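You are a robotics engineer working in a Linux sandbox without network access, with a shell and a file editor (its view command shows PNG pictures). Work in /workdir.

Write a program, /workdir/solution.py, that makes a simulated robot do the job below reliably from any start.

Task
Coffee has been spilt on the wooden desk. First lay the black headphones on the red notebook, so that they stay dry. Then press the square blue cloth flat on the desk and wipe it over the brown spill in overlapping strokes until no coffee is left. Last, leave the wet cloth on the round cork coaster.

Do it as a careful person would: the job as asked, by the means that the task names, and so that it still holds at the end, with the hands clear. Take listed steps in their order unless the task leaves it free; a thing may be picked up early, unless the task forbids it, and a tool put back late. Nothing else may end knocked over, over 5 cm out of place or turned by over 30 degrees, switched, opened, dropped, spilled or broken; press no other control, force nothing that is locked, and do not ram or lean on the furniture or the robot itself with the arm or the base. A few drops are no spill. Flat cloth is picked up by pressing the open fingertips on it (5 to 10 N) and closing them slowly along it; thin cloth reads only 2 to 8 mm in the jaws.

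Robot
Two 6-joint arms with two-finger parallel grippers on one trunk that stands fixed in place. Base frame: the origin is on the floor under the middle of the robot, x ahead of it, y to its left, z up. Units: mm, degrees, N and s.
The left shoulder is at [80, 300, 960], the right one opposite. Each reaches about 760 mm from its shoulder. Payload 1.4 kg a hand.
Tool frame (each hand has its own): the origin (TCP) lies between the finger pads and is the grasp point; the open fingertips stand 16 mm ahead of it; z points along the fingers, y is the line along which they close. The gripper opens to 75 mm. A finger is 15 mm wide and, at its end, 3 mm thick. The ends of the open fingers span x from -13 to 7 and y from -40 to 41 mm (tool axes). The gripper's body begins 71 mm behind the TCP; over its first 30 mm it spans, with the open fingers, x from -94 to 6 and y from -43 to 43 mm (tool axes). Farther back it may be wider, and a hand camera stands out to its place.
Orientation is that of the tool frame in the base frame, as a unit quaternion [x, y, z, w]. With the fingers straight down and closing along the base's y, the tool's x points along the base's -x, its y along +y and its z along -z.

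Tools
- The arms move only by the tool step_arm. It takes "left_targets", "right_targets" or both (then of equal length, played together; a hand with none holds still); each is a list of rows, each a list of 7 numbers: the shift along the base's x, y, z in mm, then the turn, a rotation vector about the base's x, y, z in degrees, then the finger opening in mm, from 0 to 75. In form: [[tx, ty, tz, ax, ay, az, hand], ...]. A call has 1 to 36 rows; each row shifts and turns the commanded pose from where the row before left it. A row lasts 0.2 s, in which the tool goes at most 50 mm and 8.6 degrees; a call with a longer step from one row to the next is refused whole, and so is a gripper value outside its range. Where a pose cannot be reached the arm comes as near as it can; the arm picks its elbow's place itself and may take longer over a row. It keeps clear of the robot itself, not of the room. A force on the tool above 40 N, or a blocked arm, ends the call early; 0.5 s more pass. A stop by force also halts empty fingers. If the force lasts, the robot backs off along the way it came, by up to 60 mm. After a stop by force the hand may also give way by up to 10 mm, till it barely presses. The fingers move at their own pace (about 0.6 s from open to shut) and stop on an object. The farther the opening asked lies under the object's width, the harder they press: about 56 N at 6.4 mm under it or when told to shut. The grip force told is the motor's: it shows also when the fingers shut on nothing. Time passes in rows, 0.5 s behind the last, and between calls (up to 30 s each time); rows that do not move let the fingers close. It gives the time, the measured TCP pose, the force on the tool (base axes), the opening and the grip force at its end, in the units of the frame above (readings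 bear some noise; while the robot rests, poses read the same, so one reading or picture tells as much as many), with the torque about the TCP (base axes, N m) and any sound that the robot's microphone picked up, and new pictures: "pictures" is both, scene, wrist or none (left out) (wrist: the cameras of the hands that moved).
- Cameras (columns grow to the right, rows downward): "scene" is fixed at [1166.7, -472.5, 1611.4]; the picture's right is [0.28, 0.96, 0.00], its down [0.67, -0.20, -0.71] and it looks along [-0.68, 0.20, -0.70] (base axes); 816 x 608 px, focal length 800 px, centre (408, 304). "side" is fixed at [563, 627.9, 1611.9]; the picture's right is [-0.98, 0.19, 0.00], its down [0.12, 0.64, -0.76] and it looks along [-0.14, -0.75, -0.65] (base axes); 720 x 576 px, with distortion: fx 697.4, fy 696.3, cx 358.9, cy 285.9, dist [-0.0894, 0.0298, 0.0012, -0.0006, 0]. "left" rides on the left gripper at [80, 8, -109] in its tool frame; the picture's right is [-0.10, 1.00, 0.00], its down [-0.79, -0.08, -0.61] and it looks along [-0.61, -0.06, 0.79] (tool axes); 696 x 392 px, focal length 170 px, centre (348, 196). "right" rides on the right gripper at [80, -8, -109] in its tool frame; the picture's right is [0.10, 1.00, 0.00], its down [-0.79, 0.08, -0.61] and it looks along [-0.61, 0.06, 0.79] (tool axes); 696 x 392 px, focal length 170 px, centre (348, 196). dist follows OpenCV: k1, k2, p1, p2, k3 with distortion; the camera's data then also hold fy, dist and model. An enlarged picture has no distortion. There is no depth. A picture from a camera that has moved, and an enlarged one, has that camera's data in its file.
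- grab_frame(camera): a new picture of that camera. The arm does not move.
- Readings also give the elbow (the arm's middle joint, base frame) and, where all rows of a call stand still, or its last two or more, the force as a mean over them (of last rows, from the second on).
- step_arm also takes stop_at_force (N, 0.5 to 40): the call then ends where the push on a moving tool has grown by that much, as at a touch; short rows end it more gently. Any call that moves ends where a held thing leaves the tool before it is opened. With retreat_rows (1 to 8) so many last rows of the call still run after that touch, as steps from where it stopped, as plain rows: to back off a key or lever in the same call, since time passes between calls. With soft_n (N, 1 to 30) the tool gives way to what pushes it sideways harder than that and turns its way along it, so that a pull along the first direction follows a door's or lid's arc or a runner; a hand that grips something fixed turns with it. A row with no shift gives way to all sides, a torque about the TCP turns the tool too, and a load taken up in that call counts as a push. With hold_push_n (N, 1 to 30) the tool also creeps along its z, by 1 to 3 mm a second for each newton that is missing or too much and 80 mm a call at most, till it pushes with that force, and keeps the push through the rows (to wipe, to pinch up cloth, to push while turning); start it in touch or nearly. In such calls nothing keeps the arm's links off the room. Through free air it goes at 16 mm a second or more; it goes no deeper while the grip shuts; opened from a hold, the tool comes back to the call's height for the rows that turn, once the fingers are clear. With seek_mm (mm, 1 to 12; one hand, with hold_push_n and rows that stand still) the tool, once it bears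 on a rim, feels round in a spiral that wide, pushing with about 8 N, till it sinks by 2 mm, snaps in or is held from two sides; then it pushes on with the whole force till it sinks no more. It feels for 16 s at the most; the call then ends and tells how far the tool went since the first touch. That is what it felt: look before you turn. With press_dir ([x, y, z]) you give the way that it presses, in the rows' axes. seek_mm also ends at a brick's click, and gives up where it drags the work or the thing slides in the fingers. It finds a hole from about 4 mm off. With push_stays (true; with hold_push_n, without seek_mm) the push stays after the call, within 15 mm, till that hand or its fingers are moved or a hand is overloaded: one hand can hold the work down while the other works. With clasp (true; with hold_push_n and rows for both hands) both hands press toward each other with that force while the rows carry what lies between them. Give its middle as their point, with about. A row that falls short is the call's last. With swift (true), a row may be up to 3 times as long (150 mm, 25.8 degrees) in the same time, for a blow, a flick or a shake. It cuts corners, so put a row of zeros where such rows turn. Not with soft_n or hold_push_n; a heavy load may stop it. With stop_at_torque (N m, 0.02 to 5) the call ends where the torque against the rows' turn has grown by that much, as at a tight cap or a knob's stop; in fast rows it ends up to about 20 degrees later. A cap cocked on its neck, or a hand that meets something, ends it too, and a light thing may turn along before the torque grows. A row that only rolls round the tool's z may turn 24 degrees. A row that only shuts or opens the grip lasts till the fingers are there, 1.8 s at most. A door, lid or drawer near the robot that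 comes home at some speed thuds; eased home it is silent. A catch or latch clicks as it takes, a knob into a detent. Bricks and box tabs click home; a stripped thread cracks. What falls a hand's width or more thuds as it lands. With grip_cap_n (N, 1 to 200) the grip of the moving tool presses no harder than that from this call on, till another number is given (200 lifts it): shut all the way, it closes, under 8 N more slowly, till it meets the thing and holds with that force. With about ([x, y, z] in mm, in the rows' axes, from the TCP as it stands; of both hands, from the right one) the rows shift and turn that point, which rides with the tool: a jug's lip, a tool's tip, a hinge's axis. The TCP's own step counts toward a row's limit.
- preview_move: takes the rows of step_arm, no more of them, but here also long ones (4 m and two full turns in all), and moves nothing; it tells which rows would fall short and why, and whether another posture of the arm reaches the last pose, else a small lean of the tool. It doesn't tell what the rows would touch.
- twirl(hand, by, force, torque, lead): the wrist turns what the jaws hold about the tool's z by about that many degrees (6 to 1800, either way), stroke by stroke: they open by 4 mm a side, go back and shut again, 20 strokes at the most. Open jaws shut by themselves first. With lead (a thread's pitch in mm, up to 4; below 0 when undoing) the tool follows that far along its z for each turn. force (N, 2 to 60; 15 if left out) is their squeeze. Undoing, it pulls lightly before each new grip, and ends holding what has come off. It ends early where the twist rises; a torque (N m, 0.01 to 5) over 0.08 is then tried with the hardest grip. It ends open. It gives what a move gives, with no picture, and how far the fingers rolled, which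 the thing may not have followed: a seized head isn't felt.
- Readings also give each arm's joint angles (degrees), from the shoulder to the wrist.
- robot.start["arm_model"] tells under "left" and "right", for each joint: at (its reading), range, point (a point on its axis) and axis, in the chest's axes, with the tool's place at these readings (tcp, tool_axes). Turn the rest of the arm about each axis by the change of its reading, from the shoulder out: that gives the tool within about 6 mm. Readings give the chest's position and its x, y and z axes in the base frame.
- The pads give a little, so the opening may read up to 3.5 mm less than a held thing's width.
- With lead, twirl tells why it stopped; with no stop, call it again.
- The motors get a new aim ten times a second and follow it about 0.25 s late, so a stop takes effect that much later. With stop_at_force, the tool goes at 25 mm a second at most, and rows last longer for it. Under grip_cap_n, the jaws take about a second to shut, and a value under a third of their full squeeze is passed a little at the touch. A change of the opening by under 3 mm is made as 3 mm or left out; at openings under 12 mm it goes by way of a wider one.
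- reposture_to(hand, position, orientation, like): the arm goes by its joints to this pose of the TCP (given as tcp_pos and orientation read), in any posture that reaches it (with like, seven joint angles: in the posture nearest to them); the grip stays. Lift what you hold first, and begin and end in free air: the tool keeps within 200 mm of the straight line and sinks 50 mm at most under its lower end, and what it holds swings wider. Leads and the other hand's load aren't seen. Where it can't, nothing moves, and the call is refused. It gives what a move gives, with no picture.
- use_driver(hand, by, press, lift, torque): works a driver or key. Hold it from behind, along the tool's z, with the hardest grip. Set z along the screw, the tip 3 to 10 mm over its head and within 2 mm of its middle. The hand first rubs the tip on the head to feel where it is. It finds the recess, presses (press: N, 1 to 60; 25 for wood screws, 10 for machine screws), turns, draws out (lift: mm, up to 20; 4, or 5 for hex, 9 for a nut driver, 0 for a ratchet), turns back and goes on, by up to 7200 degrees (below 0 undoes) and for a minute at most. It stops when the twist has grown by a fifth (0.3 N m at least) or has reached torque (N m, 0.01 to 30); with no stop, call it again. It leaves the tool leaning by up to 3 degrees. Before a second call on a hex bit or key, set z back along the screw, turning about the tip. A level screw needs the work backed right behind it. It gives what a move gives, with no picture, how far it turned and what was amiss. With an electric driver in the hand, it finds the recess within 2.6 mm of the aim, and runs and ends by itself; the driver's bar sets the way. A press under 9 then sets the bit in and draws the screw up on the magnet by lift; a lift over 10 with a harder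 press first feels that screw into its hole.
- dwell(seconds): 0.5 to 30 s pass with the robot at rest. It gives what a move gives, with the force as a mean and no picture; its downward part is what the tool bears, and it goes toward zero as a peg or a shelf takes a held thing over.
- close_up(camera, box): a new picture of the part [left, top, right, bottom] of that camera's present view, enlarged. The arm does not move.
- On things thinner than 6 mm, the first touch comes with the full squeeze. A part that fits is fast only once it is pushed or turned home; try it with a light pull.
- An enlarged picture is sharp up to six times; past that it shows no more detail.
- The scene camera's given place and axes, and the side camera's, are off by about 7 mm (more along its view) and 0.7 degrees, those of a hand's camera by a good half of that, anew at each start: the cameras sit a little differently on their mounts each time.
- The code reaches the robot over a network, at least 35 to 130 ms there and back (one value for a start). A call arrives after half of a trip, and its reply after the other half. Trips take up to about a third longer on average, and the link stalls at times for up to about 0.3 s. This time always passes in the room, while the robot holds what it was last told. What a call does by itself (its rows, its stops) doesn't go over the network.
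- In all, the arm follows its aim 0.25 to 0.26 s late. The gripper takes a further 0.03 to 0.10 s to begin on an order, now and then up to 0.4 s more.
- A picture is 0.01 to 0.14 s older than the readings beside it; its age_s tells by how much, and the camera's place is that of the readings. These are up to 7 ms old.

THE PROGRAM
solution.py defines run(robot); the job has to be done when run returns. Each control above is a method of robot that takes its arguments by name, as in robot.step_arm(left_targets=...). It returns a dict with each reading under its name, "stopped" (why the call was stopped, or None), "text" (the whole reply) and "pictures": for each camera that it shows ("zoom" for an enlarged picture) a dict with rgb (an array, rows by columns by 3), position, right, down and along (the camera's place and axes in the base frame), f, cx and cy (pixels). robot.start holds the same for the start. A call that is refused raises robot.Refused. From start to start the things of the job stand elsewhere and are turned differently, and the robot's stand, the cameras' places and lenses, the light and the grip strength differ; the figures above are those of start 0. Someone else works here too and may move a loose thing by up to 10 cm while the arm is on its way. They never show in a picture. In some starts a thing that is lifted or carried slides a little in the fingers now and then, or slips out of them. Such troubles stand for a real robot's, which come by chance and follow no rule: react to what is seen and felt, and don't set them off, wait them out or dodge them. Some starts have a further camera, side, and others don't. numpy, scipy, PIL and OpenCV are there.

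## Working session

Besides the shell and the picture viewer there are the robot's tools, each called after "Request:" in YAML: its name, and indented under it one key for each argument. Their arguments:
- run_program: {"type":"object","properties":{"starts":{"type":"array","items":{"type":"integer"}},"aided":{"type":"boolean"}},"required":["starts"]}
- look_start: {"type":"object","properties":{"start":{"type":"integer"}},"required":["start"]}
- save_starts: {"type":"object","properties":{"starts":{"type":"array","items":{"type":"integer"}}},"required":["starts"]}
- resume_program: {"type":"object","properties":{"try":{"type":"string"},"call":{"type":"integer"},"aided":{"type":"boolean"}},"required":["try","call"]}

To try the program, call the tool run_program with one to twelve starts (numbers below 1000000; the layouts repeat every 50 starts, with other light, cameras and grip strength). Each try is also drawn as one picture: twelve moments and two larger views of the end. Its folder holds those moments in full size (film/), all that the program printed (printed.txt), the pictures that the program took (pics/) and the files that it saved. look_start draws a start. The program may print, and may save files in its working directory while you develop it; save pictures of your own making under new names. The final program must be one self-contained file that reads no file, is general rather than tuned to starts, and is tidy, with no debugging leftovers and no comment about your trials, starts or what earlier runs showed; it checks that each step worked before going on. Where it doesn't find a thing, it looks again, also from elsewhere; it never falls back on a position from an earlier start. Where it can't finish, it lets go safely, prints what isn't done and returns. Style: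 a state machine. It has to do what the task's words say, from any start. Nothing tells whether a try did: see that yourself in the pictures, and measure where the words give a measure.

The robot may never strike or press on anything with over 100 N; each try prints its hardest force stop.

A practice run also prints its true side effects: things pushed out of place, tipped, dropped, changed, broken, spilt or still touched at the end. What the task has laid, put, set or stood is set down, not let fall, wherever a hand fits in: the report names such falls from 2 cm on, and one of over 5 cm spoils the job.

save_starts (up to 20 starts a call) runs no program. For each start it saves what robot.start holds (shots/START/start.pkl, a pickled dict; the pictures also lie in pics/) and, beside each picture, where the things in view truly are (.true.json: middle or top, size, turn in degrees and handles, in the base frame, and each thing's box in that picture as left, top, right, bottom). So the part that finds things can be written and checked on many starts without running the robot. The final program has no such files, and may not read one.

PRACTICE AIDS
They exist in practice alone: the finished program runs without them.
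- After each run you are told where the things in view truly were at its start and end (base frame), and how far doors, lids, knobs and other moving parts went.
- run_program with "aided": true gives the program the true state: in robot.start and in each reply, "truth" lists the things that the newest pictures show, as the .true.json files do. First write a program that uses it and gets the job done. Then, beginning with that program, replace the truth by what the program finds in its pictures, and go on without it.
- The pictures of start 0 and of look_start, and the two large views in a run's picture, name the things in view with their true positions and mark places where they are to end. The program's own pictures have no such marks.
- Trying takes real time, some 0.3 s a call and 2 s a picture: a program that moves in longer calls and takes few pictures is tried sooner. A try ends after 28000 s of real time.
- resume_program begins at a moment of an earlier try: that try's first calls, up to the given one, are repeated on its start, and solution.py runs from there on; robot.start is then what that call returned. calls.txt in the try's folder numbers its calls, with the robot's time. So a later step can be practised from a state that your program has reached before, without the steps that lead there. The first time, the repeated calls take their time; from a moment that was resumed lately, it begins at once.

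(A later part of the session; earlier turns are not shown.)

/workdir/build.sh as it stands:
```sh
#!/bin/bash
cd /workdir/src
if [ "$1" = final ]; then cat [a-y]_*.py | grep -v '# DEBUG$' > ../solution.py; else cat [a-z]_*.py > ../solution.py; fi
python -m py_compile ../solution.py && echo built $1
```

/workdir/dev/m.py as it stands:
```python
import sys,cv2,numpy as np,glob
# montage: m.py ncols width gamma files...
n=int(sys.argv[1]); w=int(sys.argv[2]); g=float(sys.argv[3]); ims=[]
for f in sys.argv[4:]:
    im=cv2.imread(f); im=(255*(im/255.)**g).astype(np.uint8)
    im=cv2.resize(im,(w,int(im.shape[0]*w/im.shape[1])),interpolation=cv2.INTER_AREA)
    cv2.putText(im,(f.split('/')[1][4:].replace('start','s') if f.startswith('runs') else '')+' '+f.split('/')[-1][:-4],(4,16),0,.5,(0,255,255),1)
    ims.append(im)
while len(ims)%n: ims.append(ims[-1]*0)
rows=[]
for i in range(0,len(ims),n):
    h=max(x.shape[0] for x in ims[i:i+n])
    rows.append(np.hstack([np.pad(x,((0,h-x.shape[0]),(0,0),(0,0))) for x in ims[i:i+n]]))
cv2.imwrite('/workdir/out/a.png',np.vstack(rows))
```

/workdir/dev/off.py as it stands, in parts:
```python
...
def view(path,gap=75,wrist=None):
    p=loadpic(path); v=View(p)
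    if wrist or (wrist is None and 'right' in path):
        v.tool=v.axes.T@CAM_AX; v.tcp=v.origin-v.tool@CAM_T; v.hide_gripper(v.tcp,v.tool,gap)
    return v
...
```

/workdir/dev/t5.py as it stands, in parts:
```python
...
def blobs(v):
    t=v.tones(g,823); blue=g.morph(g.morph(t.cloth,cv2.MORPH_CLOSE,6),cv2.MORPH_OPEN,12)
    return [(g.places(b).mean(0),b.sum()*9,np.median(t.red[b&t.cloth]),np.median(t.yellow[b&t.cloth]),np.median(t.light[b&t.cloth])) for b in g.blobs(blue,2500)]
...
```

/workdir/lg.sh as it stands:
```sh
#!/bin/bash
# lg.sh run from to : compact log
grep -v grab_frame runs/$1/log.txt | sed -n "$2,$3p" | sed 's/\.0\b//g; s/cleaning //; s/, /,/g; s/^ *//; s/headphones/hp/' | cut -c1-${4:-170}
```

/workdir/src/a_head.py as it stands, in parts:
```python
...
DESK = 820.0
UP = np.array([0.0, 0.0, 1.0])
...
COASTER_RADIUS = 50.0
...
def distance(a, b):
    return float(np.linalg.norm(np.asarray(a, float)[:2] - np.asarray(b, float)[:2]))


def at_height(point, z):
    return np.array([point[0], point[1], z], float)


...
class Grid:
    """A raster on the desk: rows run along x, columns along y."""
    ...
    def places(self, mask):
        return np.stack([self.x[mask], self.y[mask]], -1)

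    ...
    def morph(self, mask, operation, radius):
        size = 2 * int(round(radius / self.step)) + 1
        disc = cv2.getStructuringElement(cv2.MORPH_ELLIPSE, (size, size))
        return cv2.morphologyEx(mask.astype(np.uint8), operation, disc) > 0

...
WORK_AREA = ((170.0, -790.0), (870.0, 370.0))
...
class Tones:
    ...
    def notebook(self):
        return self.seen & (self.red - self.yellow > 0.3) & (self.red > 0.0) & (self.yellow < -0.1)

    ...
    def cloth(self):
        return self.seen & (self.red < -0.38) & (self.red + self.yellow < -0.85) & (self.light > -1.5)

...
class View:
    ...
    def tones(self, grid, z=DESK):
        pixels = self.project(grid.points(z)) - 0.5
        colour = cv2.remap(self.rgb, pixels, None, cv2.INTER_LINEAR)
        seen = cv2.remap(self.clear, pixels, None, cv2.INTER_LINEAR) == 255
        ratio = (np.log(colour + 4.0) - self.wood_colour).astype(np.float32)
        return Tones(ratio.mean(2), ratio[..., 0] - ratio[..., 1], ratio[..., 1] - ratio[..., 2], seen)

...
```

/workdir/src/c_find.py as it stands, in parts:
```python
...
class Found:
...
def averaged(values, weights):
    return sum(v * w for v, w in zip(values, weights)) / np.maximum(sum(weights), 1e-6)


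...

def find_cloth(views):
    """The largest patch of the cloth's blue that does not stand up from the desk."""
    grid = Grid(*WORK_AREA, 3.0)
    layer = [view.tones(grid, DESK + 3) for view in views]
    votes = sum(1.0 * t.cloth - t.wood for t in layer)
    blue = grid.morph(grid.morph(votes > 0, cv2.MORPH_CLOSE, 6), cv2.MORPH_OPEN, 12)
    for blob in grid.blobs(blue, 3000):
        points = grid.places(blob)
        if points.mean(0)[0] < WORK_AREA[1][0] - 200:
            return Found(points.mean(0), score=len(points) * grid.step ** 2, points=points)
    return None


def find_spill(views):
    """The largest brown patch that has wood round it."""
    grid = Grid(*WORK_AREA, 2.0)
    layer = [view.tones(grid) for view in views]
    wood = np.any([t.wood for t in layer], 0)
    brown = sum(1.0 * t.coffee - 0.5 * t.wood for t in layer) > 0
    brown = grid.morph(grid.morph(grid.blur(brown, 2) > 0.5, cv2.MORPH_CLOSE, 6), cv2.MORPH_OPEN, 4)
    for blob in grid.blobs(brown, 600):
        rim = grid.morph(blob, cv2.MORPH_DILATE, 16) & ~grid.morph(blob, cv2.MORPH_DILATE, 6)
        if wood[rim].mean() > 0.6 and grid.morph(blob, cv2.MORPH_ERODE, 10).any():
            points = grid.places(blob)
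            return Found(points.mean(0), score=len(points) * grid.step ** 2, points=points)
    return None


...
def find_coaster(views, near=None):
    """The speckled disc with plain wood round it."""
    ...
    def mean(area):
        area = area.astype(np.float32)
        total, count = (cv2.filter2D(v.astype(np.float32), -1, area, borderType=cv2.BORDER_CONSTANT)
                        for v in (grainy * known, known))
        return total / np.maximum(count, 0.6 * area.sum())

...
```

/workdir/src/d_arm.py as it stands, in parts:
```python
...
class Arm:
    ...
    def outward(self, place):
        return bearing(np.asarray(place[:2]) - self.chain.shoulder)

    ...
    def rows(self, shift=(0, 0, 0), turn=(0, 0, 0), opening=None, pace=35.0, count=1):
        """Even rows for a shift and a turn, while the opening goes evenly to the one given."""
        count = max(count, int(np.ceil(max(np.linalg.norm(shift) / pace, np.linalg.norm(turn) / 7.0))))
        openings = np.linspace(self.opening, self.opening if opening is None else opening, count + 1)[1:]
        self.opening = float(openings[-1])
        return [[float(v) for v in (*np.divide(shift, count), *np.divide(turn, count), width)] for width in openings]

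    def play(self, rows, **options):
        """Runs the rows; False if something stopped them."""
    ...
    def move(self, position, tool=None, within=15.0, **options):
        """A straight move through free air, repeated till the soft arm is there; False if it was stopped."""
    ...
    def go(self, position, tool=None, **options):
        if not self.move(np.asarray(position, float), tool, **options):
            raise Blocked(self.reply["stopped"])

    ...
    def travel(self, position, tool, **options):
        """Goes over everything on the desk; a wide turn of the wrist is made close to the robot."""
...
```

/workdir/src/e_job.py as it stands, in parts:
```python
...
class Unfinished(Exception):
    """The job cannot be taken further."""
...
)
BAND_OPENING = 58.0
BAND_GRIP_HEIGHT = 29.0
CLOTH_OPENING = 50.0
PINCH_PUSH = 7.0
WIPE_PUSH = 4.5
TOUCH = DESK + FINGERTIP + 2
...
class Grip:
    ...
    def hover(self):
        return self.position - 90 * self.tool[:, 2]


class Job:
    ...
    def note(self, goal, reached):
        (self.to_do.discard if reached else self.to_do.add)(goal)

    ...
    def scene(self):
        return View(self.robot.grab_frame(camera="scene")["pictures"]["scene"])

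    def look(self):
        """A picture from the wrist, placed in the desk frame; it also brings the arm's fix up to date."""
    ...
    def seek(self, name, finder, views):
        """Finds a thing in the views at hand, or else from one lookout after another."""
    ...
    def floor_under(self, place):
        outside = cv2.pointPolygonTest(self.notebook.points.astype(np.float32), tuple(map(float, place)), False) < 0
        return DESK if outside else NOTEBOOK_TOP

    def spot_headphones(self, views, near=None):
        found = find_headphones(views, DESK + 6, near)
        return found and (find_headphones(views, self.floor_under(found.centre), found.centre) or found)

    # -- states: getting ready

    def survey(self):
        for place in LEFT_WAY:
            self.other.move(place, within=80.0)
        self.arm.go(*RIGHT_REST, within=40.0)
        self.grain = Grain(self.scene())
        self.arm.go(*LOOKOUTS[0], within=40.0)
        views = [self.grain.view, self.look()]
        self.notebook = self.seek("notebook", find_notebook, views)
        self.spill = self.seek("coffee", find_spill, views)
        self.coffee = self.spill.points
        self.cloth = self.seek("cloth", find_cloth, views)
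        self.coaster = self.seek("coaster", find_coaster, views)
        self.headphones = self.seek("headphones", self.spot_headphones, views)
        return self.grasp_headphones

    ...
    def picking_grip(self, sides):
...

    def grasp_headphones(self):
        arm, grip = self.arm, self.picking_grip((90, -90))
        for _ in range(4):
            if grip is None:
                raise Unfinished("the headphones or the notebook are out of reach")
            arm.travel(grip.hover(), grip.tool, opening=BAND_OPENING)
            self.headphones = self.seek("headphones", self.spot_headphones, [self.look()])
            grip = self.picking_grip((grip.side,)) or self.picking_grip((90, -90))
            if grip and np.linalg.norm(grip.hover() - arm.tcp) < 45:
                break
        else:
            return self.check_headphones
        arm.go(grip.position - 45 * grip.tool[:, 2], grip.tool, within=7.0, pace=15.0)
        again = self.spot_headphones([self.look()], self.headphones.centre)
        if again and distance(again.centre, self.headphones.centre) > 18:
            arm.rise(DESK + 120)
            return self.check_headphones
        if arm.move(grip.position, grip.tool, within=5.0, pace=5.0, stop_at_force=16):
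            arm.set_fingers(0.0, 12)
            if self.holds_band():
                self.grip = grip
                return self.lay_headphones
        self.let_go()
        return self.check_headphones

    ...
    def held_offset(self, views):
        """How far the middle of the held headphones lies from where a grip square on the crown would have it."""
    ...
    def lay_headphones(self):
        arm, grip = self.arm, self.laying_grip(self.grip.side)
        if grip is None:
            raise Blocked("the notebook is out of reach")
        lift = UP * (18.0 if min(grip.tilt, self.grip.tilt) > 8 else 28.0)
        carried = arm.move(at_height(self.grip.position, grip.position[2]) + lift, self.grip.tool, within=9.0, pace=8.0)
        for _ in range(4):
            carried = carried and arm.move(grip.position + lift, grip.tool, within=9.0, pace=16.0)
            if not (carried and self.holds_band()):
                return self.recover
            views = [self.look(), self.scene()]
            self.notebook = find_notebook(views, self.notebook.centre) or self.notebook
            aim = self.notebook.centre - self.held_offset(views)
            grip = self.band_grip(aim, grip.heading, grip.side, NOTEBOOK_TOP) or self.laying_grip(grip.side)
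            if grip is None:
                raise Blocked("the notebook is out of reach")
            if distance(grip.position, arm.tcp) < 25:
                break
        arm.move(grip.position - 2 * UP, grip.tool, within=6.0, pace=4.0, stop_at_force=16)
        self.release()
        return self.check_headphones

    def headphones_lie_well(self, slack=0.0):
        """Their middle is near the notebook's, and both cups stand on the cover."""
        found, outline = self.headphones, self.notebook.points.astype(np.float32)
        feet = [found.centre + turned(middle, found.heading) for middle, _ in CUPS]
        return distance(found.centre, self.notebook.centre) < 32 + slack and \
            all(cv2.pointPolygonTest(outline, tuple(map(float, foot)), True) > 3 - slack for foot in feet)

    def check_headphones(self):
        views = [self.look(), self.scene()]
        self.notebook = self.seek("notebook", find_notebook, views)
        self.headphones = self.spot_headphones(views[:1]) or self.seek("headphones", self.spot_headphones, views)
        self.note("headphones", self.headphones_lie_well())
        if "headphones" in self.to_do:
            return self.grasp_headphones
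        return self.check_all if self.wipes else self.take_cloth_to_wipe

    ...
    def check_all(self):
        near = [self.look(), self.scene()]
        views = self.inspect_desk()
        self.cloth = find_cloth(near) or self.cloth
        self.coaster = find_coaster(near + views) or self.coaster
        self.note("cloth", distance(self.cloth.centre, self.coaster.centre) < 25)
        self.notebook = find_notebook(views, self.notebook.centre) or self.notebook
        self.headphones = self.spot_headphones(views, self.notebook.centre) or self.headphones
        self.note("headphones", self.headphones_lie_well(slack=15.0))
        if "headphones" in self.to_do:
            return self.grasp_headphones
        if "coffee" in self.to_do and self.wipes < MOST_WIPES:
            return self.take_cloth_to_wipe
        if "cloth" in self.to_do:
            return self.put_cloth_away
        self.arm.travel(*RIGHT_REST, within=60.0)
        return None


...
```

```bash
cd /workdir; cat > dev/ed.py <<'E'
import os; os.chdir('/workdir/src')
def sub(f,a,b):
    s=open(f).read(); assert s.count(a)==1,(f,a,s.count(a)); open(f,'w').write(s.replace(a,b))
def between(f,a,b,new):
    s=open(f).read(); i=s.index(a); j=s.index(b,i) if b else len(s); open(f,'w').write(s[:i]+new+s[j:])
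E
cd dev; python - <<'E'
from ed import *
between('c_find.py','def find_cloth','def find_spill','''def find_cloth(views):
    """The largest patch of the cloth's steel blue; other blue things are of a deeper or a greener hue."""
    grid = Grid(*WORK_AREA, 3.0)
    layer = [view.tones(grid, DESK + 3) for view in views]
    votes = sum(1.0 * t.cloth - t.wood for t in layer)
    hue = averaged([t.yellow - t.red for t in layer], [1.0 * t.cloth for t in layer])
    blue = grid.morph(grid.morph(votes > 0, cv2.MORPH_CLOSE, 6), cv2.MORPH_OPEN, 12)
    for blob in grid.blobs(blue, 3000):
        points = grid.places(blob)
        if -0.18 < np.median(hue[blob & (votes > 0)]) < 0.15 and points.mean(0)[0] < WORK_AREA[1][0] - 200:
            return Found(points.mean(0), score=len(points) * grid.step ** 2, points=points)
    return None


''')
f='e_job.py'
sub(f,'''    # -- states: getting ready
''','''    def sight_headphones(self, views):
        """Finds the headphones from afar; their heading is unsure from there, so they are taken to face outward."""
        centre = self.seek("headphones", self.spot_headphones, views).centre
        return Found(centre, self.arm.outward(centre))

    # -- states: getting ready
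''')
sub(f,'''self.headphones = self.seek("headphones", self.spot_headphones, views)
        return self.grasp''','''self.headphones = self.sight_headphones(views)
        return self.grasp''')
between(f,'    def grasp_headphones','        arm.go(grip.position - 45','''    def grasp_headphones(self):
        arm, grip = self.arm, self.picking_grip(SIDES)
        for _ in range(4):
            if grip is None:
                raise Unfinished("the headphones or the notebook are out of reach")
            arm.travel(grip.hover(), grip.tool, opening=BAND_OPENING)
            found = self.spot_headphones([self.look()])
            self.headphones = found or self.sight_headphones([self.scene()])
            if found and self.headphones_lie_well():
                return self.check_headphones
            grip = self.picking_grip((grip.side if found else -grip.side,)) or self.picking_grip(SIDES)
            if found and grip and np.linalg.norm(grip.hover() - arm.tcp) < 45:
                break
        else:
            return self.check_headphones
''')
sub(f,'BAND_OPENING = 58.0\n','SIDES = (90, -90)\nBAND_OPENING = 58.0\n')
sub(f,'BAND_GRIP_HEIGHT = 29.0\n','BAND_GRIP_HEIGHT = 29.0\nCARRY_LIFT = 20.0 * UP\nCORD_SWING = np.array([3.0, 9.0])\n')
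sub(f,'''        lift = UP * (18.0 if min(grip.tilt, self.grip.tilt) > 8 else 30.0)
''','') if 'else 30.0)' in open(f).read() else sub(f,'''        lift = UP * (18.0 if min(grip.tilt, self.grip.tilt) > 8 else 28.0)
''','')
sub(f,'''        carried = arm.move(at_height(self.grip.position, grip.position[2]) + lift, self.grip.tool, within=9.0, pace=8.0)
''','''        lifted = at_height(self.grip.position, grip.position[2]) + CARRY_LIFT
        carried = arm.move(lifted, self.grip.tool, within=9.0, pace=8.0)
''')
sub(f,"grip.position + lift, grip.tool","grip.position + CARRY_LIFT, grip.tool")
sub(f,"aim = self.notebook.centre - self.held_offset(views)","aim = self.notebook.centre - self.held_offset(views) - CORD_SWING")
sub(f,'''        arm.move(grip.position - 2 * UP, grip.tool, within=6.0, pace=4.0, stop_at_force=16)
''','''        arm.move(grip.position + 6 * UP, grip.tool, within=7.0, pace=5.0)
        arm.play(arm.rows(count=12), hold_push_n=LAY_PUSH, **arm.PRESS)
''')
sub(f,'PINCH_PUSH = 7.0\n','LAY_PUSH = 3.0\nPINCH_PUSH = 7.0\n')
sub(f,'''        self.headphones = self.spot_headphones(views[:1]) or self.seek("headphones", self.spot_headphones, views)
        self.note("headphones", self.headphones_lie_well())
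''','''        found = self.spot_headphones(views[:1])
        self.headphones = found or self.sight_headphones(views)
        self.note("headphones", found and self.headphones_lie_well())
''')
sub(f,'''        self.coaster = find_coaster(near + views) or self.coaster
''','''        bare = find_coaster(near + views)
        if bare and bare.score > 0.85 and distance(bare.centre, self.cloth.centre) > COASTER_RADIUS:
            self.coaster = bare
''')
E
cd ..; ./build.sh
```

```text
built
```

Request:
run_program:
  starts: [0,2,4,5,6,7,9,11]
  aided: true

```text
start 0: the program ran to its end; ended at 191 s after 106 calls; force stops 0; side effects: none; picture: runs/013_start0/film.png
truly, at the start (base frame, mm): headphones middle [721.0, -445.0, 862.0], turned -90.0 degrees; notebook middle [651.0, -230.0, 826.0], turned 101.0 degrees; cleaning cloth middle [423.0, 98.0, 821.0], its own corners [[313.0, 198.0, 821.0], [326.0, -9.0, 821.0], [525.0, 1.0, 821.0], [512.0, 208.0, 822.0]], 100% lying open; coaster middle [505.0, -412.0, 823.0], turned -52.0 degrees; usb stick middle [586.0, 215.0, 824.0], turned -78.0 degrees; usb stick middle [581.0, 170.0, 824.0], turned -90.0 degrees; memory card middle [585.0, 100.0, 825.0], turned -96.0 degrees; memory card middle [585.0, 60.0, 825.0], turned -89.0 degrees; card tray middle [585.0, 60.0, 825.0], turned -90.0 degrees; pen middle [655.0, 150.0, 825.0], turned -83.0 degrees; spare windscreen middle [705.0, 260.0, 868.0], turned -90.0 degrees; memory card middle [585.0, 20.0, 825.0], turned -82.0 degrees
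truly, at the end (base frame, mm): headphones middle [646.0, -232.0, 875.0], turned -90.0 degrees; notebook middle [651.0, -230.0, 826.0], turned 101.0 degrees; cleaning cloth middle [516.0, -410.0, 836.0], its own corners [[605.0, -385.0, 823.0], [522.0, -336.0, 821.0], [471.0, -437.0, 833.0], [522.0, -473.0, 822.0]], 31% lying open; coaster middle [505.0, -412.0, 823.0], turned -52.0 degrees
truly, parts that move: microphone turns from 0 (shut) to 25 (open) degrees: 0 at the start, 0 to 0 on the way, 0 at the end; ctrl key slides from 0 (shut) to 2 (open) mm: -0 at the start, -0 to -0 on the way, -0 at the end; fn key slides from 0 (shut) to 2 (open) mm: -0 at the start, -0 to -0 on the way, -0 at the end; shift key slides from 0 (shut) to 2 (open) mm: -0 at the start, -0 to -0 on the way, -0 at the end; alt key slides from 0 (shut) to 2 (open) mm: -0 at the start, -0 to -0 on the way, -0 at the end; caps key slides from 0 (shut) to 2 (open) mm: -0 at the start, -0 to -0 on the way, -0 at the end; tab key slides from 0 (shut) to 2 (open) mm: -0 at the start, -0 to -0 on the way, -0 at the end; tick key slides from 0 (shut) to 2 (open) mm: -0 at the start, -0 to -0 on the way, -0 at the end
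The job is done.
survey grasp_hea lay_headp check_hea take_clot take_clot wipe check_des put_cloth check_all

start 2: the program ran to its end; ended at 200 s after 123 calls; force stops 0; side effects: none; picture: runs/013_start2/film.png
truly, at the start (base frame, mm): headphones middle [721.0, -395.0, 862.0], turned -90.0 degrees; notebook middle [692.0, -148.0, 826.0], turned -86.0 degrees; cleaning cloth middle [423.0, 148.0, 821.0], its own corners [[313.0, 248.0, 821.0], [326.0, 41.0, 821.0], [525.0, 51.0, 821.0], [512.0, 258.0, 822.0]], 100% lying open; coaster middle [357.0, -327.0, 823.0], turned 179.0 degrees; memory card middle [585.0, 70.0, 825.0], turned -82.0 degrees; memory card middle [585.0, 110.0, 825.0], turned -89.0 degrees; card tray middle [585.0, 110.0, 825.0], turned -90.0 degrees; memory card middle [585.0, 150.0, 825.0], turned -96.0 degrees; usb stick middle [581.0, 220.0, 824.0], turned -90.0 degrees; usb stick middle [586.0, 265.0, 824.0], turned -78.0 degrees
truly, at the end (base frame, mm): headphones middle [699.0, -167.0, 874.0], turned -79.0 degrees; notebook middle [692.0, -148.0, 826.0], turned -86.0 degrees; cleaning cloth middle [354.0, -325.0, 839.0], its own corners [[411.0, -393.0, 821.0], [365.0, -333.0, 836.0], [337.0, -298.0, 827.0], [306.0, -350.0, 843.0]], 22% lying open; coaster middle [357.0, -328.0, 823.0], turned 178.0 degrees
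truly, parts that move: microphone turns from 0 (shut) to 25 (open) degrees: 0 at the start, 0 to 0 on the way, 0 at the end; ctrl key slides from 0 (shut) to 2 (open) mm: -0 at the start, -0 to -0 on the way, -0 at the end; fn key slides from 0 (shut) to 2 (open) mm: -0 at the start, -0 to -0 on the way, -0 at the end; shift key slides from 0 (shut) to 2 (open) mm: -0 at the start, -0 to -0 on the way, -0 at the end; alt key slides from 0 (shut) to 2 (open) mm: -0 at the start, -0 to -0 on the way, -0 at the end; caps key slides from 0 (shut) to 2 (open) mm: -0 at the start, -0 to -0 on the way, -0 at the end; letter z key slides from 0 (shut) to 2 (open) mm: -0 at the start, -0 to -0 on the way, -0 at the end; letter x key slides from 0 (shut) to 2 (open) mm: -0 at the start, -0 to -0 on the way, -0 at the end
The job is done.
survey grasp_hea lay_headp check_hea take_clot wipe check_des put_cloth check_all put_cloth check_all

start 4: the program ran to its end; ended at 183 s after 104 calls; force stops 0; side effects: none; picture: runs/013_start4/film.png
truly, at the start (base frame, mm): headphones middle [721.0, -395.0, 862.0], turned -90.0 degrees; notebook middle [636.0, -112.0, 826.0], turned 13.0 degrees; cleaning cloth middle [423.0, 148.0, 821.0], its own corners [[313.0, 248.0, 821.0], [326.0, 41.0, 821.0], [525.0, 51.0, 821.0], [512.0, 258.0, 822.0]], 100% lying open; coaster middle [463.0, -333.0, 823.0], turned -104.0 degrees; memory card middle [585.0, 70.0, 825.0], turned -82.0 degrees; memory card middle [585.0, 110.0, 825.0], turned -89.0 degrees; card tray middle [585.0, 110.0, 825.0], turned -90.0 degrees; memory card middle [585.0, 150.0, 825.0], turned -96.0 degrees; usb stick middle [581.0, 220.0, 824.0], turned -90.0 degrees; usb stick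 middle [586.0, 265.0, 824.0], turned -78.0 degrees
truly, at the end (base frame, mm): headphones middle [639.0, -115.0, 875.0], turned -58.0 degrees; notebook middle [636.0, -112.0, 826.0], turned 13.0 degrees; cleaning cloth middle [471.0, -337.0, 838.0], its own corners [[518.0, -302.0, 826.0], [429.0, -265.0, 821.0], [440.0, -371.0, 830.0], [532.0, -392.0, 821.0]], 32% lying open; coaster middle [463.0, -333.0, 823.0], turned -104.0 degrees
truly, parts that move: microphone turns from 0 (shut) to 25 (open) degrees: 0 at the start, 0 to 0 on the way, 0 at the end; ctrl key slides from 0 (shut) to 2 (open) mm: -0 at the start, -0 to -0 on the way, -0 at the end; fn key slides from 0 (shut) to 2 (open) mm: -0 at the start, -0 to -0 on the way, -0 at the end; alt key slides from 0 (shut) to 2 (open) mm: -0 at the start, -0 to -0 on the way, -0 at the end; shift key slides from 0 (shut) to 2 (open) mm: -0 at the start, -0 to -0 on the way, -0 at the end; letter z key slides from 0 (shut) to 2 (open) mm: -0 at the start, -0 to -0 on the way, -0 at the end; caps key slides from 0 (shut) to 2 (open) mm: -0 at the start, -0 to -0 on the way, -0 at the end; letter x key slides from 0 (shut) to 2 (open) mm: -0 at the start, -0 to -0 on the way, -0 at the end
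The job is done.
survey grasp_hea lay_headp check_hea take_clot take_clot wipe check_des put_cloth check_all

start 5: the program ran to its end; ended at 184 s after 95 calls; force stops 0; side effects: none; picture: runs/013_start5/film.png
truly, at the start (base frame, mm): headphones middle [671.0, -445.0, 862.0], turned -90.0 degrees; notebook middle [594.0, -161.0, 826.0], turned 178.0 degrees; cleaning cloth middle [373.0, 98.0, 821.0], its own corners [[263.0, 198.0, 821.0], [276.0, -9.0, 821.0], [475.0, 2.0, 821.0], [462.0, 208.0, 822.0]], 100% lying open; coaster middle [392.0, -570.0, 823.0], turned 9.0 degrees; usb stick middle [535.0, 215.0, 824.0], turned -78.0 degrees; usb stick middle [531.0, 170.0, 824.0], turned -90.0 degrees; memory card middle [535.0, 100.0, 825.0], turned -96.0 degrees; spare windscreen middle [655.0, 260.0, 868.0], turned -90.0 degrees; memory card middle [535.0, 60.0, 825.0], turned -89.0 degrees; card tray middle [535.0, 60.0, 825.0], turned -90.0 degrees; pen middle [605.0, 150.0, 825.0], turned -83.0 degrees; memory card middle [535.0, 20.0, 825.0], turned -82.0 degrees; rechargeable cell middle [675.0, 192.0, 831.0], turned -90.0 degrees; rechargeable cell middle [675.0, 162.0, 831.0], turned -90.0 degrees; cell tray middle [675.0, 145.0, 827.0], turned -90.0 degrees; rechargeable cell middle [675.0, 132.0, 831.0], turned -90.0 degrees
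truly, at the end (base frame, mm): headphones middle [595.0, -163.0, 875.0], turned -127.0 degrees; notebook middle [594.0, -161.0, 826.0], turned 178.0 degrees; cleaning cloth middle [401.0, -563.0, 834.0], its own corners [[479.0, -506.0, 822.0], [399.0, -513.0, 828.0], [364.0, -564.0, 827.0], [442.0, -588.0, 821.0]], 36% lying open; coaster middle [392.0, -569.0, 823.0], turned 9.0 degrees; microphone middle [468.0, -786.0, 1200.0], turned to 0.0 degrees (shut 0.0, open 25.0)
truly, parts that move: microphone turns from 0 (shut) to 25 (open) degrees: 0 at the start, 0 to 0 on the way, 0 at the end; ctrl key slides from 0 (shut) to 2 (open) mm: -0 at the start, -0 to -0 on the way, -0 at the end; fn key slides from 0 (shut) to 2 (open) mm: -0 at the start, -0 to -0 on the way, -0 at the end; shift key slides from 0 (shut) to 2 (open) mm: -0 at the start, -0 to -0 on the way, -0 at the end; alt key slides from 0 (shut) to 2 (open) mm: -0 at the start, -0 to -0 on the way, -0 at the end; caps key slides from 0 (shut) to 2 (open) mm: -0 at the start, -0 to -0 on the way, -0 at the end; letter z key slides from 0 (shut) to 2 (open) mm: -0 at the start, -0 to -0 on the way, -0 at the end; tab key slides from 0 (shut) to 2 (open) mm: -0 at the start, -0 to -0 on the way, -0 at the end
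The job is done.
survey grasp_hea lay_headp check_hea take_clot wipe check_des put_cloth check_all

start 6: the program ran to its end; ended at 157 s after 86 calls; force stops 0; side effects: none; picture: runs/013_start6/film.png
truly, at the start (base frame, mm): headphones middle [621.0, -495.0, 862.0], turned -90.0 degrees; notebook middle [616.0, -207.0, 826.0], turned -24.0 degrees; cleaning cloth middle [323.0, 48.0, 821.0], its own corners [[213.0, 148.0, 821.0], [226.0, -59.0, 821.0], [425.0, -48.0, 821.0], [412.0, 158.0, 822.0]], 100% lying open; coaster middle [317.0, -623.0, 823.0], turned -130.0 degrees; usb stick middle [486.0, 165.0, 824.0], turned -78.0 degrees; usb stick middle [481.0, 120.0, 824.0], turned -90.0 degrees; spare windscreen middle [605.0, 210.0, 868.0], turned -90.0 degrees; memory card middle [485.0, 50.0, 825.0], turned -96.0 degrees; pen middle [555.0, 100.0, 825.0], turned -83.0 degrees; memory card middle [485.0, 10.0, 825.0], turned -89.0 degrees; card tray middle [485.0, 10.0, 825.0], turned -90.0 degrees; rechargeable cell middle [625.0, 142.0, 831.0], turned -90.0 degrees; rechargeable cell middle [625.0, 112.0, 831.0], turned -90.0 degrees; memory card middle [485.0, -30.0, 825.0], turned -82.0 degrees; cell tray middle [625.0, 95.0, 827.0], turned -90.0 degrees; rechargeable cell middle [625.0, 82.0, 831.0], turned -90.0 degrees
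truly, at the end (base frame, mm): headphones middle [625.0, -234.0, 875.0], turned -79.0 degrees; notebook middle [616.0, -207.0, 826.0], turned -24.0 degrees; cleaning cloth middle [327.0, -628.0, 835.0], its own corners [[387.0, -666.0, 821.0], [282.0, -547.0, 821.0], [281.0, -655.0, 827.0], [387.0, -663.0, 823.0]], 29% lying open; coaster middle [317.0, -623.0, 823.0], turned -130.0 degrees; ctrl key middle [554.0, -705.0, 826.0], slid to -0.0 (shut 0.0, open 2.0); microphone middle [418.0, -836.0, 1200.0], turned to 0.0 degrees (shut 0.0, open 25.0); fn key middle [554.0, -726.0, 826.0], slid to -0.0 (shut 0.0, open 2.0)
truly, parts that move: microphone turns from 0 (shut) to 25 (open) degrees: 0 at the start, 0 to 0 on the way, 0 at the end; ctrl key slides from 0 (shut) to 2 (open) mm: -0 at the start, -0 to -0 on the way, -0 at the end; fn key slides from 0 (shut) to 2 (open) mm: -0 at the start, -0 to -0 on the way, -0 at the end; shift key slides from 0 (shut) to 2 (open) mm: -0 at the start, -0 to -0 on the way, -0 at the end; caps key slides from 0 (shut) to 2 (open) mm: -0 at the start, -0 to -0 on the way, -0 at the end; alt key slides from 0 (shut) to 2 (open) mm: -0 at the start, -0 to -0 on the way, -0 at the end; tab key slides from 0 (shut) to 2 (open) mm: -0 at the start, -0 to -0 on the way, -0 at the end; letter z key slides from 0 (shut) to 2 (open) mm: -0 at the start, -0 to -0 on the way, -0 at the end
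The job is done.
survey grasp_hea lay_headp check_hea take_clot wipe check_des put_cloth check_all

start 7: the program ran to its end; ended at 160 s after 85 calls; force stops 0; side effects: none; picture: runs/013_start7/film.png
truly, at the start (base frame, mm): headphones middle [671.0, -445.0, 862.0], turned -90.0 degrees; notebook middle [640.0, -149.0, 826.0], turned 30.0 degrees; cleaning cloth middle [373.0, 98.0, 821.0], its own corners [[263.0, 198.0, 821.0], [276.0, -9.0, 821.0], [475.0, 1.0, 821.0], [462.0, 208.0, 822.0]], 100% lying open; coaster middle [459.0, -466.0, 823.0], turned -74.0 degrees; usb stick middle [536.0, 215.0, 824.0], turned -78.0 degrees; usb stick middle [531.0, 170.0, 824.0], turned -90.0 degrees; memory card middle [535.0, 100.0, 825.0], turned -96.0 degrees; spare windscreen middle [655.0, 260.0, 868.0], turned -90.0 degrees; memory card middle [535.0, 60.0, 825.0], turned -89.0 degrees; pen middle [605.0, 150.0, 825.0], turned -83.0 degrees; card tray middle [535.0, 60.0, 825.0], turned -90.0 degrees; memory card middle [535.0, 20.0, 825.0], turned -82.0 degrees; rechargeable cell middle [675.0, 192.0, 831.0], turned -90.0 degrees; rechargeable cell middle [675.0, 162.0, 831.0], turned -90.0 degrees; cell tray middle [675.0, 145.0, 827.0], turned -90.0 degrees; rechargeable cell middle [675.0, 132.0, 831.0], turned -90.0 degrees
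truly, at the end (base frame, mm): headphones middle [643.0, -152.0, 879.0], turned -103.0 degrees; notebook middle [640.0, -149.0, 826.0], turned 30.0 degrees; cleaning cloth middle [466.0, -476.0, 840.0], its own corners [[521.0, -415.0, 822.0], [404.0, -440.0, 821.0], [421.0, -446.0, 827.0], [517.0, -509.0, 822.0]], 26% lying open; coaster middle [459.0, -466.0, 823.0], turned -74.0 degrees
truly, parts that move: microphone turns from 0 (shut) to 25 (open) degrees: 0 at the start, 0 to 0 on the way, 0 at the end; ctrl key slides from 0 (shut) to 2 (open) mm: -0 at the start, -0 to -0 on the way, -0 at the end; fn key slides from 0 (shut) to 2 (open) mm: -0 at the start, -0 to -0 on the way, -0 at the end; shift key slides from 0 (shut) to 2 (open) mm: -0 at the start, -0 to -0 on the way, -0 at the end; alt key slides from 0 (shut) to 2 (open) mm: -0 at the start, -0 to -0 on the way, -0 at the end; caps key slides from 0 (shut) to 2 (open) mm: -0 at the start, -0 to -0 on the way, -0 at the end; letter z key slides from 0 (shut) to 2 (open) mm: -0 at the start, -0 to -0 on the way, -0 at the end; tab key slides from 0 (shut) to 2 (open) mm: -0 at the start, -0 to -0 on the way, -0 at the end
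The job is done.
survey grasp_hea lay_headp check_hea take_clot wipe check_des put_cloth check_all

start 9: the program ran to its end; ended at 160 s after 85 calls; force stops 0; side effects: none; picture: runs/013_start9/film.png
truly, at the start (base frame, mm): headphones middle [621.0, -395.0, 862.0], turned -90.0 degrees; notebook middle [620.0, -150.0, 826.0], turned 0.0 degrees; cleaning cloth middle [323.0, 148.0, 821.0], its own corners [[213.0, 248.0, 821.0], [226.0, 41.0, 821.0], [425.0, 52.0, 821.0], [412.0, 258.0, 822.0]], 100% lying open; coaster middle [380.0, -502.0, 823.0], turned -25.0 degrees; usb stick middle [486.0, 265.0, 824.0], turned -78.0 degrees; usb stick middle [481.0, 220.0, 824.0], turned -90.0 degrees; memory card middle [485.0, 150.0, 825.0], turned -96.0 degrees; memory card middle [485.0, 110.0, 825.0], turned -89.0 degrees; card tray middle [485.0, 110.0, 825.0], turned -90.0 degrees; pen middle [555.0, 200.0, 825.0], turned -83.0 degrees; spare windscreen middle [605.0, 310.0, 868.0], turned -90.0 degrees; memory card middle [485.0, 70.0, 825.0], turned -82.0 degrees; rechargeable cell middle [625.0, 242.0, 831.0], turned -90.0 degrees; rechargeable cell middle [625.0, 212.0, 831.0], turned -90.0 degrees; rechargeable cell middle [625.0, 182.0, 831.0], turned -90.0 degrees; cell tray middle [625.0, 195.0, 827.0], turned -90.0 degrees
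truly, at the end (base frame, mm): headphones middle [632.0, -166.0, 875.0], turned -80.0 degrees; notebook middle [633.0, -150.0, 826.0], turned 2.0 degrees; cleaning cloth middle [376.0, -507.0, 835.0], its own corners [[457.0, -527.0, 821.0], [355.0, -446.0, 822.0], [342.0, -479.0, 827.0], [429.0, -543.0, 824.0]], 33% lying open; coaster middle [380.0, -502.0, 823.0], turned -25.0 degrees; microphone middle [418.0, -736.0, 1200.0], turned to 0.0 degrees (shut 0.0, open 25.0); foam windscreen middle [382.0, -735.0, 1249.0], turned -162.0 degrees; usb stick middle [486.0, 265.0, 824.0], turned -78.0 degrees; ctrl key middle [554.0, -605.0, 826.0], slid to -0.0 (shut 0.0, open 2.0); fn key middle [554.0, -626.0, 826.0], slid to -0.0 (shut 0.0, open 2.0); usb stick middle [481.0, 220.0, 824.0], turned -90.0 degrees; alt key middle [554.0, -648.0, 826.0], slid to -0.0 (shut 0.0, open 2.0); shift key middle [573.0, -615.0, 827.0], slid to -0.0 (shut 0.0, open 2.0)
truly, parts that move: ctrl key slides from 0 (shut) to 2 (open) mm: -0 at the start, -0 to -0 on the way, -0 at the end; fn key slides from 0 (shut) to 2 (open) mm: -0 at the start, -0 to -0 on the way, -0 at the end; shift key slides from 0 (shut) to 2 (open) mm: -0 at the start, -0 to -0 on the way, -0 at the end; microphone turns from 0 (shut) to 25 (open) degrees: 0 at the start, 0 to 0 on the way, 0 at the end; alt key slides from 0 (shut) to 2 (open) mm: -0 at the start, -0 to -0 on the way, -0 at the end; letter z key slides from 0 (shut) to 2 (open) mm: -0 at the start, -0 to -0 on the way, -0 at the end; caps key slides from 0 (shut) to 2 (open) mm: -0 at the start, -0 to -0 on the way, -0 at the end; letter a key slides from 0 (shut) to 2 (open) mm: -0 at the start, -0 to -0 on the way, -0 at the end
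The job is done.
survey grasp_hea lay_headp check_hea take_clot wipe check_des put_cloth check_all

start 11: the program ran to its end; ended at 208 s after 109 calls; force stops 0; side effects: none; picture: runs/013_start11/film.png
truly, at the start (base frame, mm): headphones middle [621.0, -395.0, 862.0], turned -90.0 degrees; notebook middle [603.0, -136.0, 826.0], turned 169.0 degrees; cleaning cloth middle [323.0, 148.0, 821.0], its own corners [[213.0, 248.0, 821.0], [226.0, 41.0, 821.0], [425.0, 52.0, 821.0], [412.0, 258.0, 822.0]], 100% lying open; coaster middle [366.0, -458.0, 823.0], turned 5.0 degrees; usb stick middle [485.0, 265.0, 824.0], turned -78.0 degrees; usb stick middle [481.0, 220.0, 824.0], turned -90.0 degrees; memory card middle [485.0, 150.0, 825.0], turned -96.0 degrees; memory card middle [485.0, 110.0, 825.0], turned -89.0 degrees; card tray middle [485.0, 110.0, 825.0], turned -90.0 degrees; pen middle [555.0, 200.0, 825.0], turned -83.0 degrees; spare windscreen middle [605.0, 310.0, 868.0], turned -90.0 degrees; memory card middle [485.0, 70.0, 825.0], turned -82.0 degrees; rechargeable cell middle [625.0, 242.0, 831.0], turned -90.0 degrees; rechargeable cell middle [625.0, 212.0, 831.0], turned -90.0 degrees; cell tray middle [625.0, 195.0, 827.0], turned -90.0 degrees; rechargeable cell middle [625.0, 182.0, 831.0], turned -90.0 degrees
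truly, at the end (base frame, mm): headphones middle [606.0, -143.0, 875.0], turned -93.0 degrees; notebook middle [616.0, -136.0, 826.0], turned 170.0 degrees; cleaning cloth middle [351.0, -450.0, 838.0], its own corners [[448.0, -413.0, 824.0], [356.0, -433.0, 829.0], [343.0, -440.0, 828.0], [373.0, -485.0, 827.0]], 33% lying open; coaster middle [365.0, -460.0, 823.0], turned 5.0 degrees; microphone middle [418.0, -736.0, 1200.0], turned to 0.0 degrees (shut 0.0, open 25.0); usb stick middle [485.0, 265.0, 824.0], turned -78.0 degrees; foam windscreen middle [382.0, -735.0, 1249.0], turned -162.0 degrees; ctrl key middle [554.0, -605.0, 826.0], slid to -0.0 (shut 0.0, open 2.0); usb stick middle [481.0, 220.0, 824.0], turned -90.0 degrees; fn key middle [554.0, -626.0, 826.0], slid to -0.0 (shut 0.0, open 2.0); alt key middle [554.0, -648.0, 826.0], slid to -0.0 (shut 0.0, open 2.0); shift key middle [573.0, -614.0, 827.0], slid to -0.0 (shut 0.0, open 2.0); letter z key middle [573.0, -645.0, 827.0], slid to -0.0 (shut 0.0, open 2.0)
truly, parts that move: microphone turns from 0 (shut) to 25 (open) degrees: 0 at the start, 0 to 0 on the way, 0 at the end; ctrl key slides from 0 (shut) to 2 (open) mm: -0 at the start, -0 to -0 on the way, -0 at the end; fn key slides from 0 (shut) to 2 (open) mm: -0 at the start, -0 to -0 on the way, -0 at the end; alt key slides from 0 (shut) to 2 (open) mm: -0 at the start, -0 to -0 on the way, -0 at the end; shift key slides from 0 (shut) to 2 (open) mm: -0 at the start, -0 to -0 on the way, -0 at the end; caps key slides from 0 (shut) to 2 (open) mm: -0 at the start, -0 to -0 on the way, -0 at the end; letter z key slides from 0 (shut) to 2 (open) mm: -0 at the start, -0 to -0 on the way, -0 at the end; tab key slides from 0 (shut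) to 2 (open) mm: -0 at the start, -0 to -0 on the way, -0 at the end
The job is done.
survey grasp_hea lay_headp check_hea take_clot wipe check_des put_cloth check_all put_cloth check_all
```

```bash
cd /workdir; python dev/hp.py 013; python dev/m.py 4 420 0.8 $(for s in 0 2 4 5 6 7 9 11; do ls runs/013_start$s/pics/*zoom.png; done); F='s/ F=\[[^]]*\]//; s/ h=0//'; for s in 0 4; do echo == $s; ./lg.sh 013_start$s 1 400 140 | awk '/STATE take_cloth/{p=1} /STATE wipe/{exit} p' | grep -v "find_n\|find_hp" | sed "$F"; done; grep -B2 "TRUE notebook" runs/013_start{9,11}/log.txt | cut -c6-150 | grep -v "find_\|TRUE cl"| tail -22
```

```text
013_start0 
    grip z=851>853 lean=25 gap=9.6 hpz=899 t=24 dyaw=10 | hov z=890 lean=9 hpz=903 bot=846 t=9 off=[8.0,1.5] end d=(-5,-2) z=875 yaw=-90
013_start11 
    grip z=847>841 lean=-1 gap=12.0 hpz=862 t=2 dyaw=8 | hov z=883 lean=0 hpz=904 bot=859 t=2 off=[-6.5,16.0] end d=(-10,-7) z=875 yaw=-93
013_start2 
    grip z=853>850 lean=16 gap=13.4 hpz=884 t=14 dyaw=17 | hov z=889 lean=18 hpz=931 bot=856 t=18 off=[5.5,24.0] | hov z=880 lean=14 hpz=919 bot=851 t=15 off=[4.0,25.5] end d=(7,-19) z=874 yaw=-79
013_start4 
    grip z=850>846 lean=16 gap=11.0 hpz=885 t=14 dyaw=9 | hov z=887 lean=3 hpz=905 bot=859 t=2 off=[-4.0,14.5] end d=(3,-3) z=875 yaw=-58
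013_start5 
    grip z=854>852 lean=18 gap=10.1 hpz=891 t=18 dyaw=-8 | hov z=884 lean=-0 hpz=885 bot=832 t=8 off=[1.5,-21.0] end d=(1,-2) z=876 yaw=-127
013_start6 
    grip z=849>842 lean=4 gap=11.5 hpz=865 t=2 dyaw=8 | hov z=884 lean=3 hpz=906 bot=860 t=2 off=[0.0,13.5] | hov z=881 lean=2 hpz=907 bot=863 t=2 off=[0.0,13.5] end d=(9,-27) z=875 yaw=-79
013_start7 
    grip z=854>845 lean=4 gap=10.5 hpz=868 t=4 dyaw=-1 | hov z=887 lean=3 hpz=906 bot=860 t=2 off=[-2.5,-4.0] end d=(3,-3) z=879 yaw=-103
013_start9 
    grip z=846>842 lean=-1 gap=12.5 hpz=862 t=2 dyaw=11 | hov z=886 lean=6 hpz=917 bot=865 t=5 off=[0.0,20.0] | hov z=880 lean=2 hpz=907 bot=861 t=2 off=[0.0,20.0] end d=(-1,-16) z=875 yaw=-80
== 0
STATE take_cloth_to_wipe
36 t=53.6 n=9 d=[-94,275,-19] o=50 -> [445,30,936] yaw=67 lean=[15.1,27.9] gap=50.7  
fix None (162,168)
fix [2.9,-5.1,-2.6,-0.1,23.1,2.2] (28,28)
find_cloth: [433.2,100.1] s=38511.00
39 t=55.5 n=4 d=[21,32,-62] o=50 -> [467,74,881] yaw=62 lean=[11.6,24] gap=50.7  
40 t=56.4 n=1 d=[3,2,-8] o=50 -> [473,80,885] yaw=63 lean=[13.5,23.7] gap=50.7  
41 t=57.3 n=1 d=[-4,-4,-12] o=50 -> [468,75,866] yaw=62 lean=[11.6,22.3] gap=50.7  
42 t=58.1 n=1 d=[1,1,7] o=50 -> [468,74,864] yaw=62 lean=[11.6,22.6] gap=50.7  
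fix [3.4,-4.5,-2.4,-5.3,17.8,0.2] (38,39)
44 t=59.5 n=3 d=[6,7,-20] o=50 -> [469,77,851] yaw=63 lean=[11.6,23.5] gap=50.7  
45 t=60.6 n=2 d=[1,0,-9] o=50 -> [470,76,839] yaw=63 lean=[12,23.3] gap=50.7  
46 t=62.9 n=6 d=[0,0,0] o=50 -> [474,80,832] yaw=63 lean=[13.4,24.4] gap=50 [7] 
TRUE cloth [426,100,821] z=823 open=1
47 t=68 n=12 d=[0,0,0] o=0 -> [486,94,829] yaw=64 lean=[16.2,27.2] gap=0.4 [7] 
TRUE cloth [455,97,824] z=862 open=0.87
48 t=70.2 n=6 d=[0,0,0] o=45 -> [493,95,829] yaw=65 lean=[17.5,27.3] gap=45.5  
TRUE cloth [453,102,823] z=860 open=0.9
49 t=73.2 n=12 d=[-47,-73,126] o=45 -> [424,6,908] yaw=63 lean=[12.3,22.7] gap=45.5  
TRUE cloth [414,77,821] z=833 open=1
50 t=74.8 n=5 d=[22,16,47] o=45 -> [444,21,954] yaw=65 lean=[17.2,26.7] gap=45.5  
STATE take_cloth_to_wipe
51 t=76.3 n=1 d=[0,7,-21] o=50 -> [445,27,945] yaw=64 lean=[14.1,26.4] gap=50.3  
fix [3.3,-5,-2.3,-2.2,23.2,3] (38,39)
find_cloth: [422.6,82.7] s=38475.00
54 t=78.1 n=4 d=[10,26,-75] o=50 -> [460,53,870] yaw=81 lean=[4.3,23.7] gap=50.3  
55 t=78.9 n=1 d=[-1,5,3] o=50 -> [458,59,867] yaw=82 lean=[3.4,25.7] gap=50.3  
fix None (38,39)
fix None (38,39)
57 t=80.5 n=4 d=[0,0,-25] o=50 -> [461,62,855] yaw=83 lean=[4.7,26.7] gap=50.3  
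58 t=81.6 n=2 d=[-3,-4,-13] o=50 -> [458,59,839] yaw=82 lean=[3.4,25.7] gap=50.3  
59 t=83.4 n=6 d=[0,0,0] o=50 -> [460,62,837] yaw=83 lean=[4.1,26.5] gap=50.3 [7] 
TRUE cloth [415,79,821] z=835 open=1
60 t=93.2 n=12 d=[0,0,0] o=0 -> [465,72,835] yaw=83 lean=[5,28.9] gap=2.2 [7] 
TRUE cloth [430,85,824] z=850 open=0.82
== 4
STATE take_cloth_to_wipe
36 t=59.2 n=8 d=[-106,238,-16] o=50 -> [465,55,933] yaw=85 lean=[2,29.7] gap=51.1  
fix [-1.8,-2.3,2.8,10,-4.5,-4.1] (22,25)
find_cloth: [434,142.3] s=40401.00
39 t=61.2 n=5 d=[8,61,-54] o=50 -> [471,117,884] yaw=86 lean=[3,34] gap=51.1  
40 t=62 n=1 d=[-1,1,-11] o=50 -> [471,121,879] yaw=86 lean=[3.2,34.3] gap=51.1  
41 t=62.8 n=1 d=[-1,-3,-6] o=50 -> [468,118,867] yaw=85 lean=[1.9,33.3] gap=51.1  
42 t=63.7 n=1 d=[2,0,6] o=50 -> [470,121,876] yaw=86 lean=[2.5,33.8] gap=51.1  
fix None (22,25)
fix None (22,25)
44 t=65.4 n=5 d=[0,-3,-34] o=50 -> [469,119,840] yaw=85 lean=[2.5,33.6] gap=51.1  
45 t=67.8 n=6 d=[0,0,0] o=50 -> [472,125,836] yaw=86 lean=[3,35.1] gap=48.1 [7] 
TRUE cloth [428,154,821] z=822 open=1
46 t=71.8 n=12 d=[0,0,0] o=0 -> [480,134,835] yaw=88 lean=[4.3,37.4] gap=0 [7] 
TRUE cloth [455,160,823] z=844 open=0.97
47 t=74.2 n=6 d=[0,0,0] o=45 -> [489,138,837] yaw=90 lean=[6,38.3] gap=45  
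TRUE cloth [448,165,822] z=839 open=1
48 t=77.3 n=13 d=[-17,-108,118] o=45 -> [455,12,903] yaw=85 lean=[2.6,32.9] gap=45  
TRUE cloth [420,110,821] z=823 open=1
49 t=78.9 n=5 d=[17,18,52] o=45 -> [467,28,951] yaw=89 lean=[4.6,38.1] gap=45  
STATE take_cloth_to_wipe
50 t=80.4 n=2 d=[-2,26,-24] o=50 -> [468,53,939] yaw=87 lean=[4.2,34.5] gap=51.1  
fix None (22,25)
fix None (22,25)
find_cloth: [430.3,102.8] s=39555.00
53 t=81.7 n=2 d=[-8,-24,-3] o=50 -> [460,30,936] yaw=83 lean=[3.7,25.9] gap=51.1  
fix None (22,25)
fix None (6,15)
find_cloth: [430.9,103.3] s=39825.00
56 t=83.5 n=5 d=[7,50,-63] o=50 -> [468,80,873] yaw=83 lean=[3,25.7] gap=51.1  
fix None (6,15)
fix None (6,15)
58 t=85.2 n=4 d=[-1,0,-31] o=50 -> [466,79,837] yaw=83 lean=[3.1,25.5] gap=48.1  
TRUE cloth [420,110,821] z=824 open=1
59 t=87.6 n=6 d=[0,0,0] o=50 -> [468,83,837] yaw=83 lean=[4.1,26.9] gap=48.1 [7] 
TRUE cloth [422,113,821] z=826 open=1
60 t=93 n=12 d=[0,0,0] o=0 -> [477,95,835] yaw=85 lean=[6,29.5] gap=2.1 [7] 
TRUE cloth [440,120,824] z=849 open=0.84
013_start9/log.txt-    1 t=0.8 n=1 d=[-16, 11, -20] o=75 -> [292, 309, 993] yaw=0 lean=[-0.2, -0.5] F=[2, -2, 1] gap=74.9  
013_start9/log.txt-      TRUE headphones [621.0, -395.0, 862.0] yaw=-90.0 tilt=3 z=[814.0, 910.0]
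013_start9/log.txt:      TRUE notebook [620.0, -150.0, 826.0] yaw=0.0 tilt=0 z=[820.0, 833.0]

013_start9/log.txt-   29 t=38.7 n=1 d=[0, 0, 0] o=24 -> [539, -198, 848] yaw=93 lean=[7.2, 1.4] F=[4, 3, 0] gap=23.5  
013_start9/log.txt-      TRUE headphones [625.0, -167.0, 875.0] yaw=-78.0 tilt=3 z=[827.0, 923.0]
013_start9/log.txt:      TRUE notebook [624.0, -150.0, 826.0] yaw=1.0 tilt=0 z=[820.0, 833.0]
013_start9/log.txt-   30 t=40.6 n=6 d=[0, 0, 0] o=45 -> [538, -199, 847] yaw=93 lean=[6.9, 1.5] F=[-2, 0, 0] gap=44.6  
013_start9/log.txt-      TRUE headphones [632.0, -166.0, 876.0] yaw=-80.0 tilt=3 z=[827.0, 924.0]
013_start9/log.txt:      TRUE notebook [633.0, -150.0, 826.0] yaw=2.0 tilt=0 z=[820.0, 833.0]

013_start11/log.txt-    1 t=0.8 n=1 d=[-18, 10, -20] o=75 -> [290, 308, 996] yaw=-0 lean=[0.3, 0.5] F=[6, 0, 2] gap=75.2  
013_start11/log.txt-      TRUE headphones [621.0, -395.0, 862.0] yaw=-90.0 tilt=3 z=[814.0, 910.0]
013_start11/log.txt:      TRUE notebook [603.0, -136.0, 826.0] yaw=169.0 tilt=0 z=[820.0, 833.0]

013_start11/log.txt-   27 t=40.3 n=1 d=[0, 0, 0] o=24 -> [507, -180, 849] yaw=97 lean=[0.9, 0.8] F=[5, 2, 0] gap=24.0  
013_start11/log.txt-      TRUE headphones [599.0, -144.0, 875.0] yaw=-90.0 tilt=3 z=[827.0, 923.0]
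013_start11/log.txt:      TRUE notebook [607.0, -136.0, 826.0] yaw=170.0 tilt=0 z=[820.0, 833.0]
013_start11/log.txt-   28 t=42.1 n=6 d=[0, 0, 0] o=45 -> [506, -179, 849] yaw=97 lean=[0.7, 1.0] F=[2, 2, 1] gap=45.2  
013_start11/log.txt-      TRUE headphones [606.0, -143.0, 875.0] yaw=-93.0 tilt=3 z=[827.0, 923.0]
013_start11/log.txt:      TRUE notebook [616.0, -136.0, 826.0] yaw=170.0 tilt=0 z=[820.0, 833.0]
```

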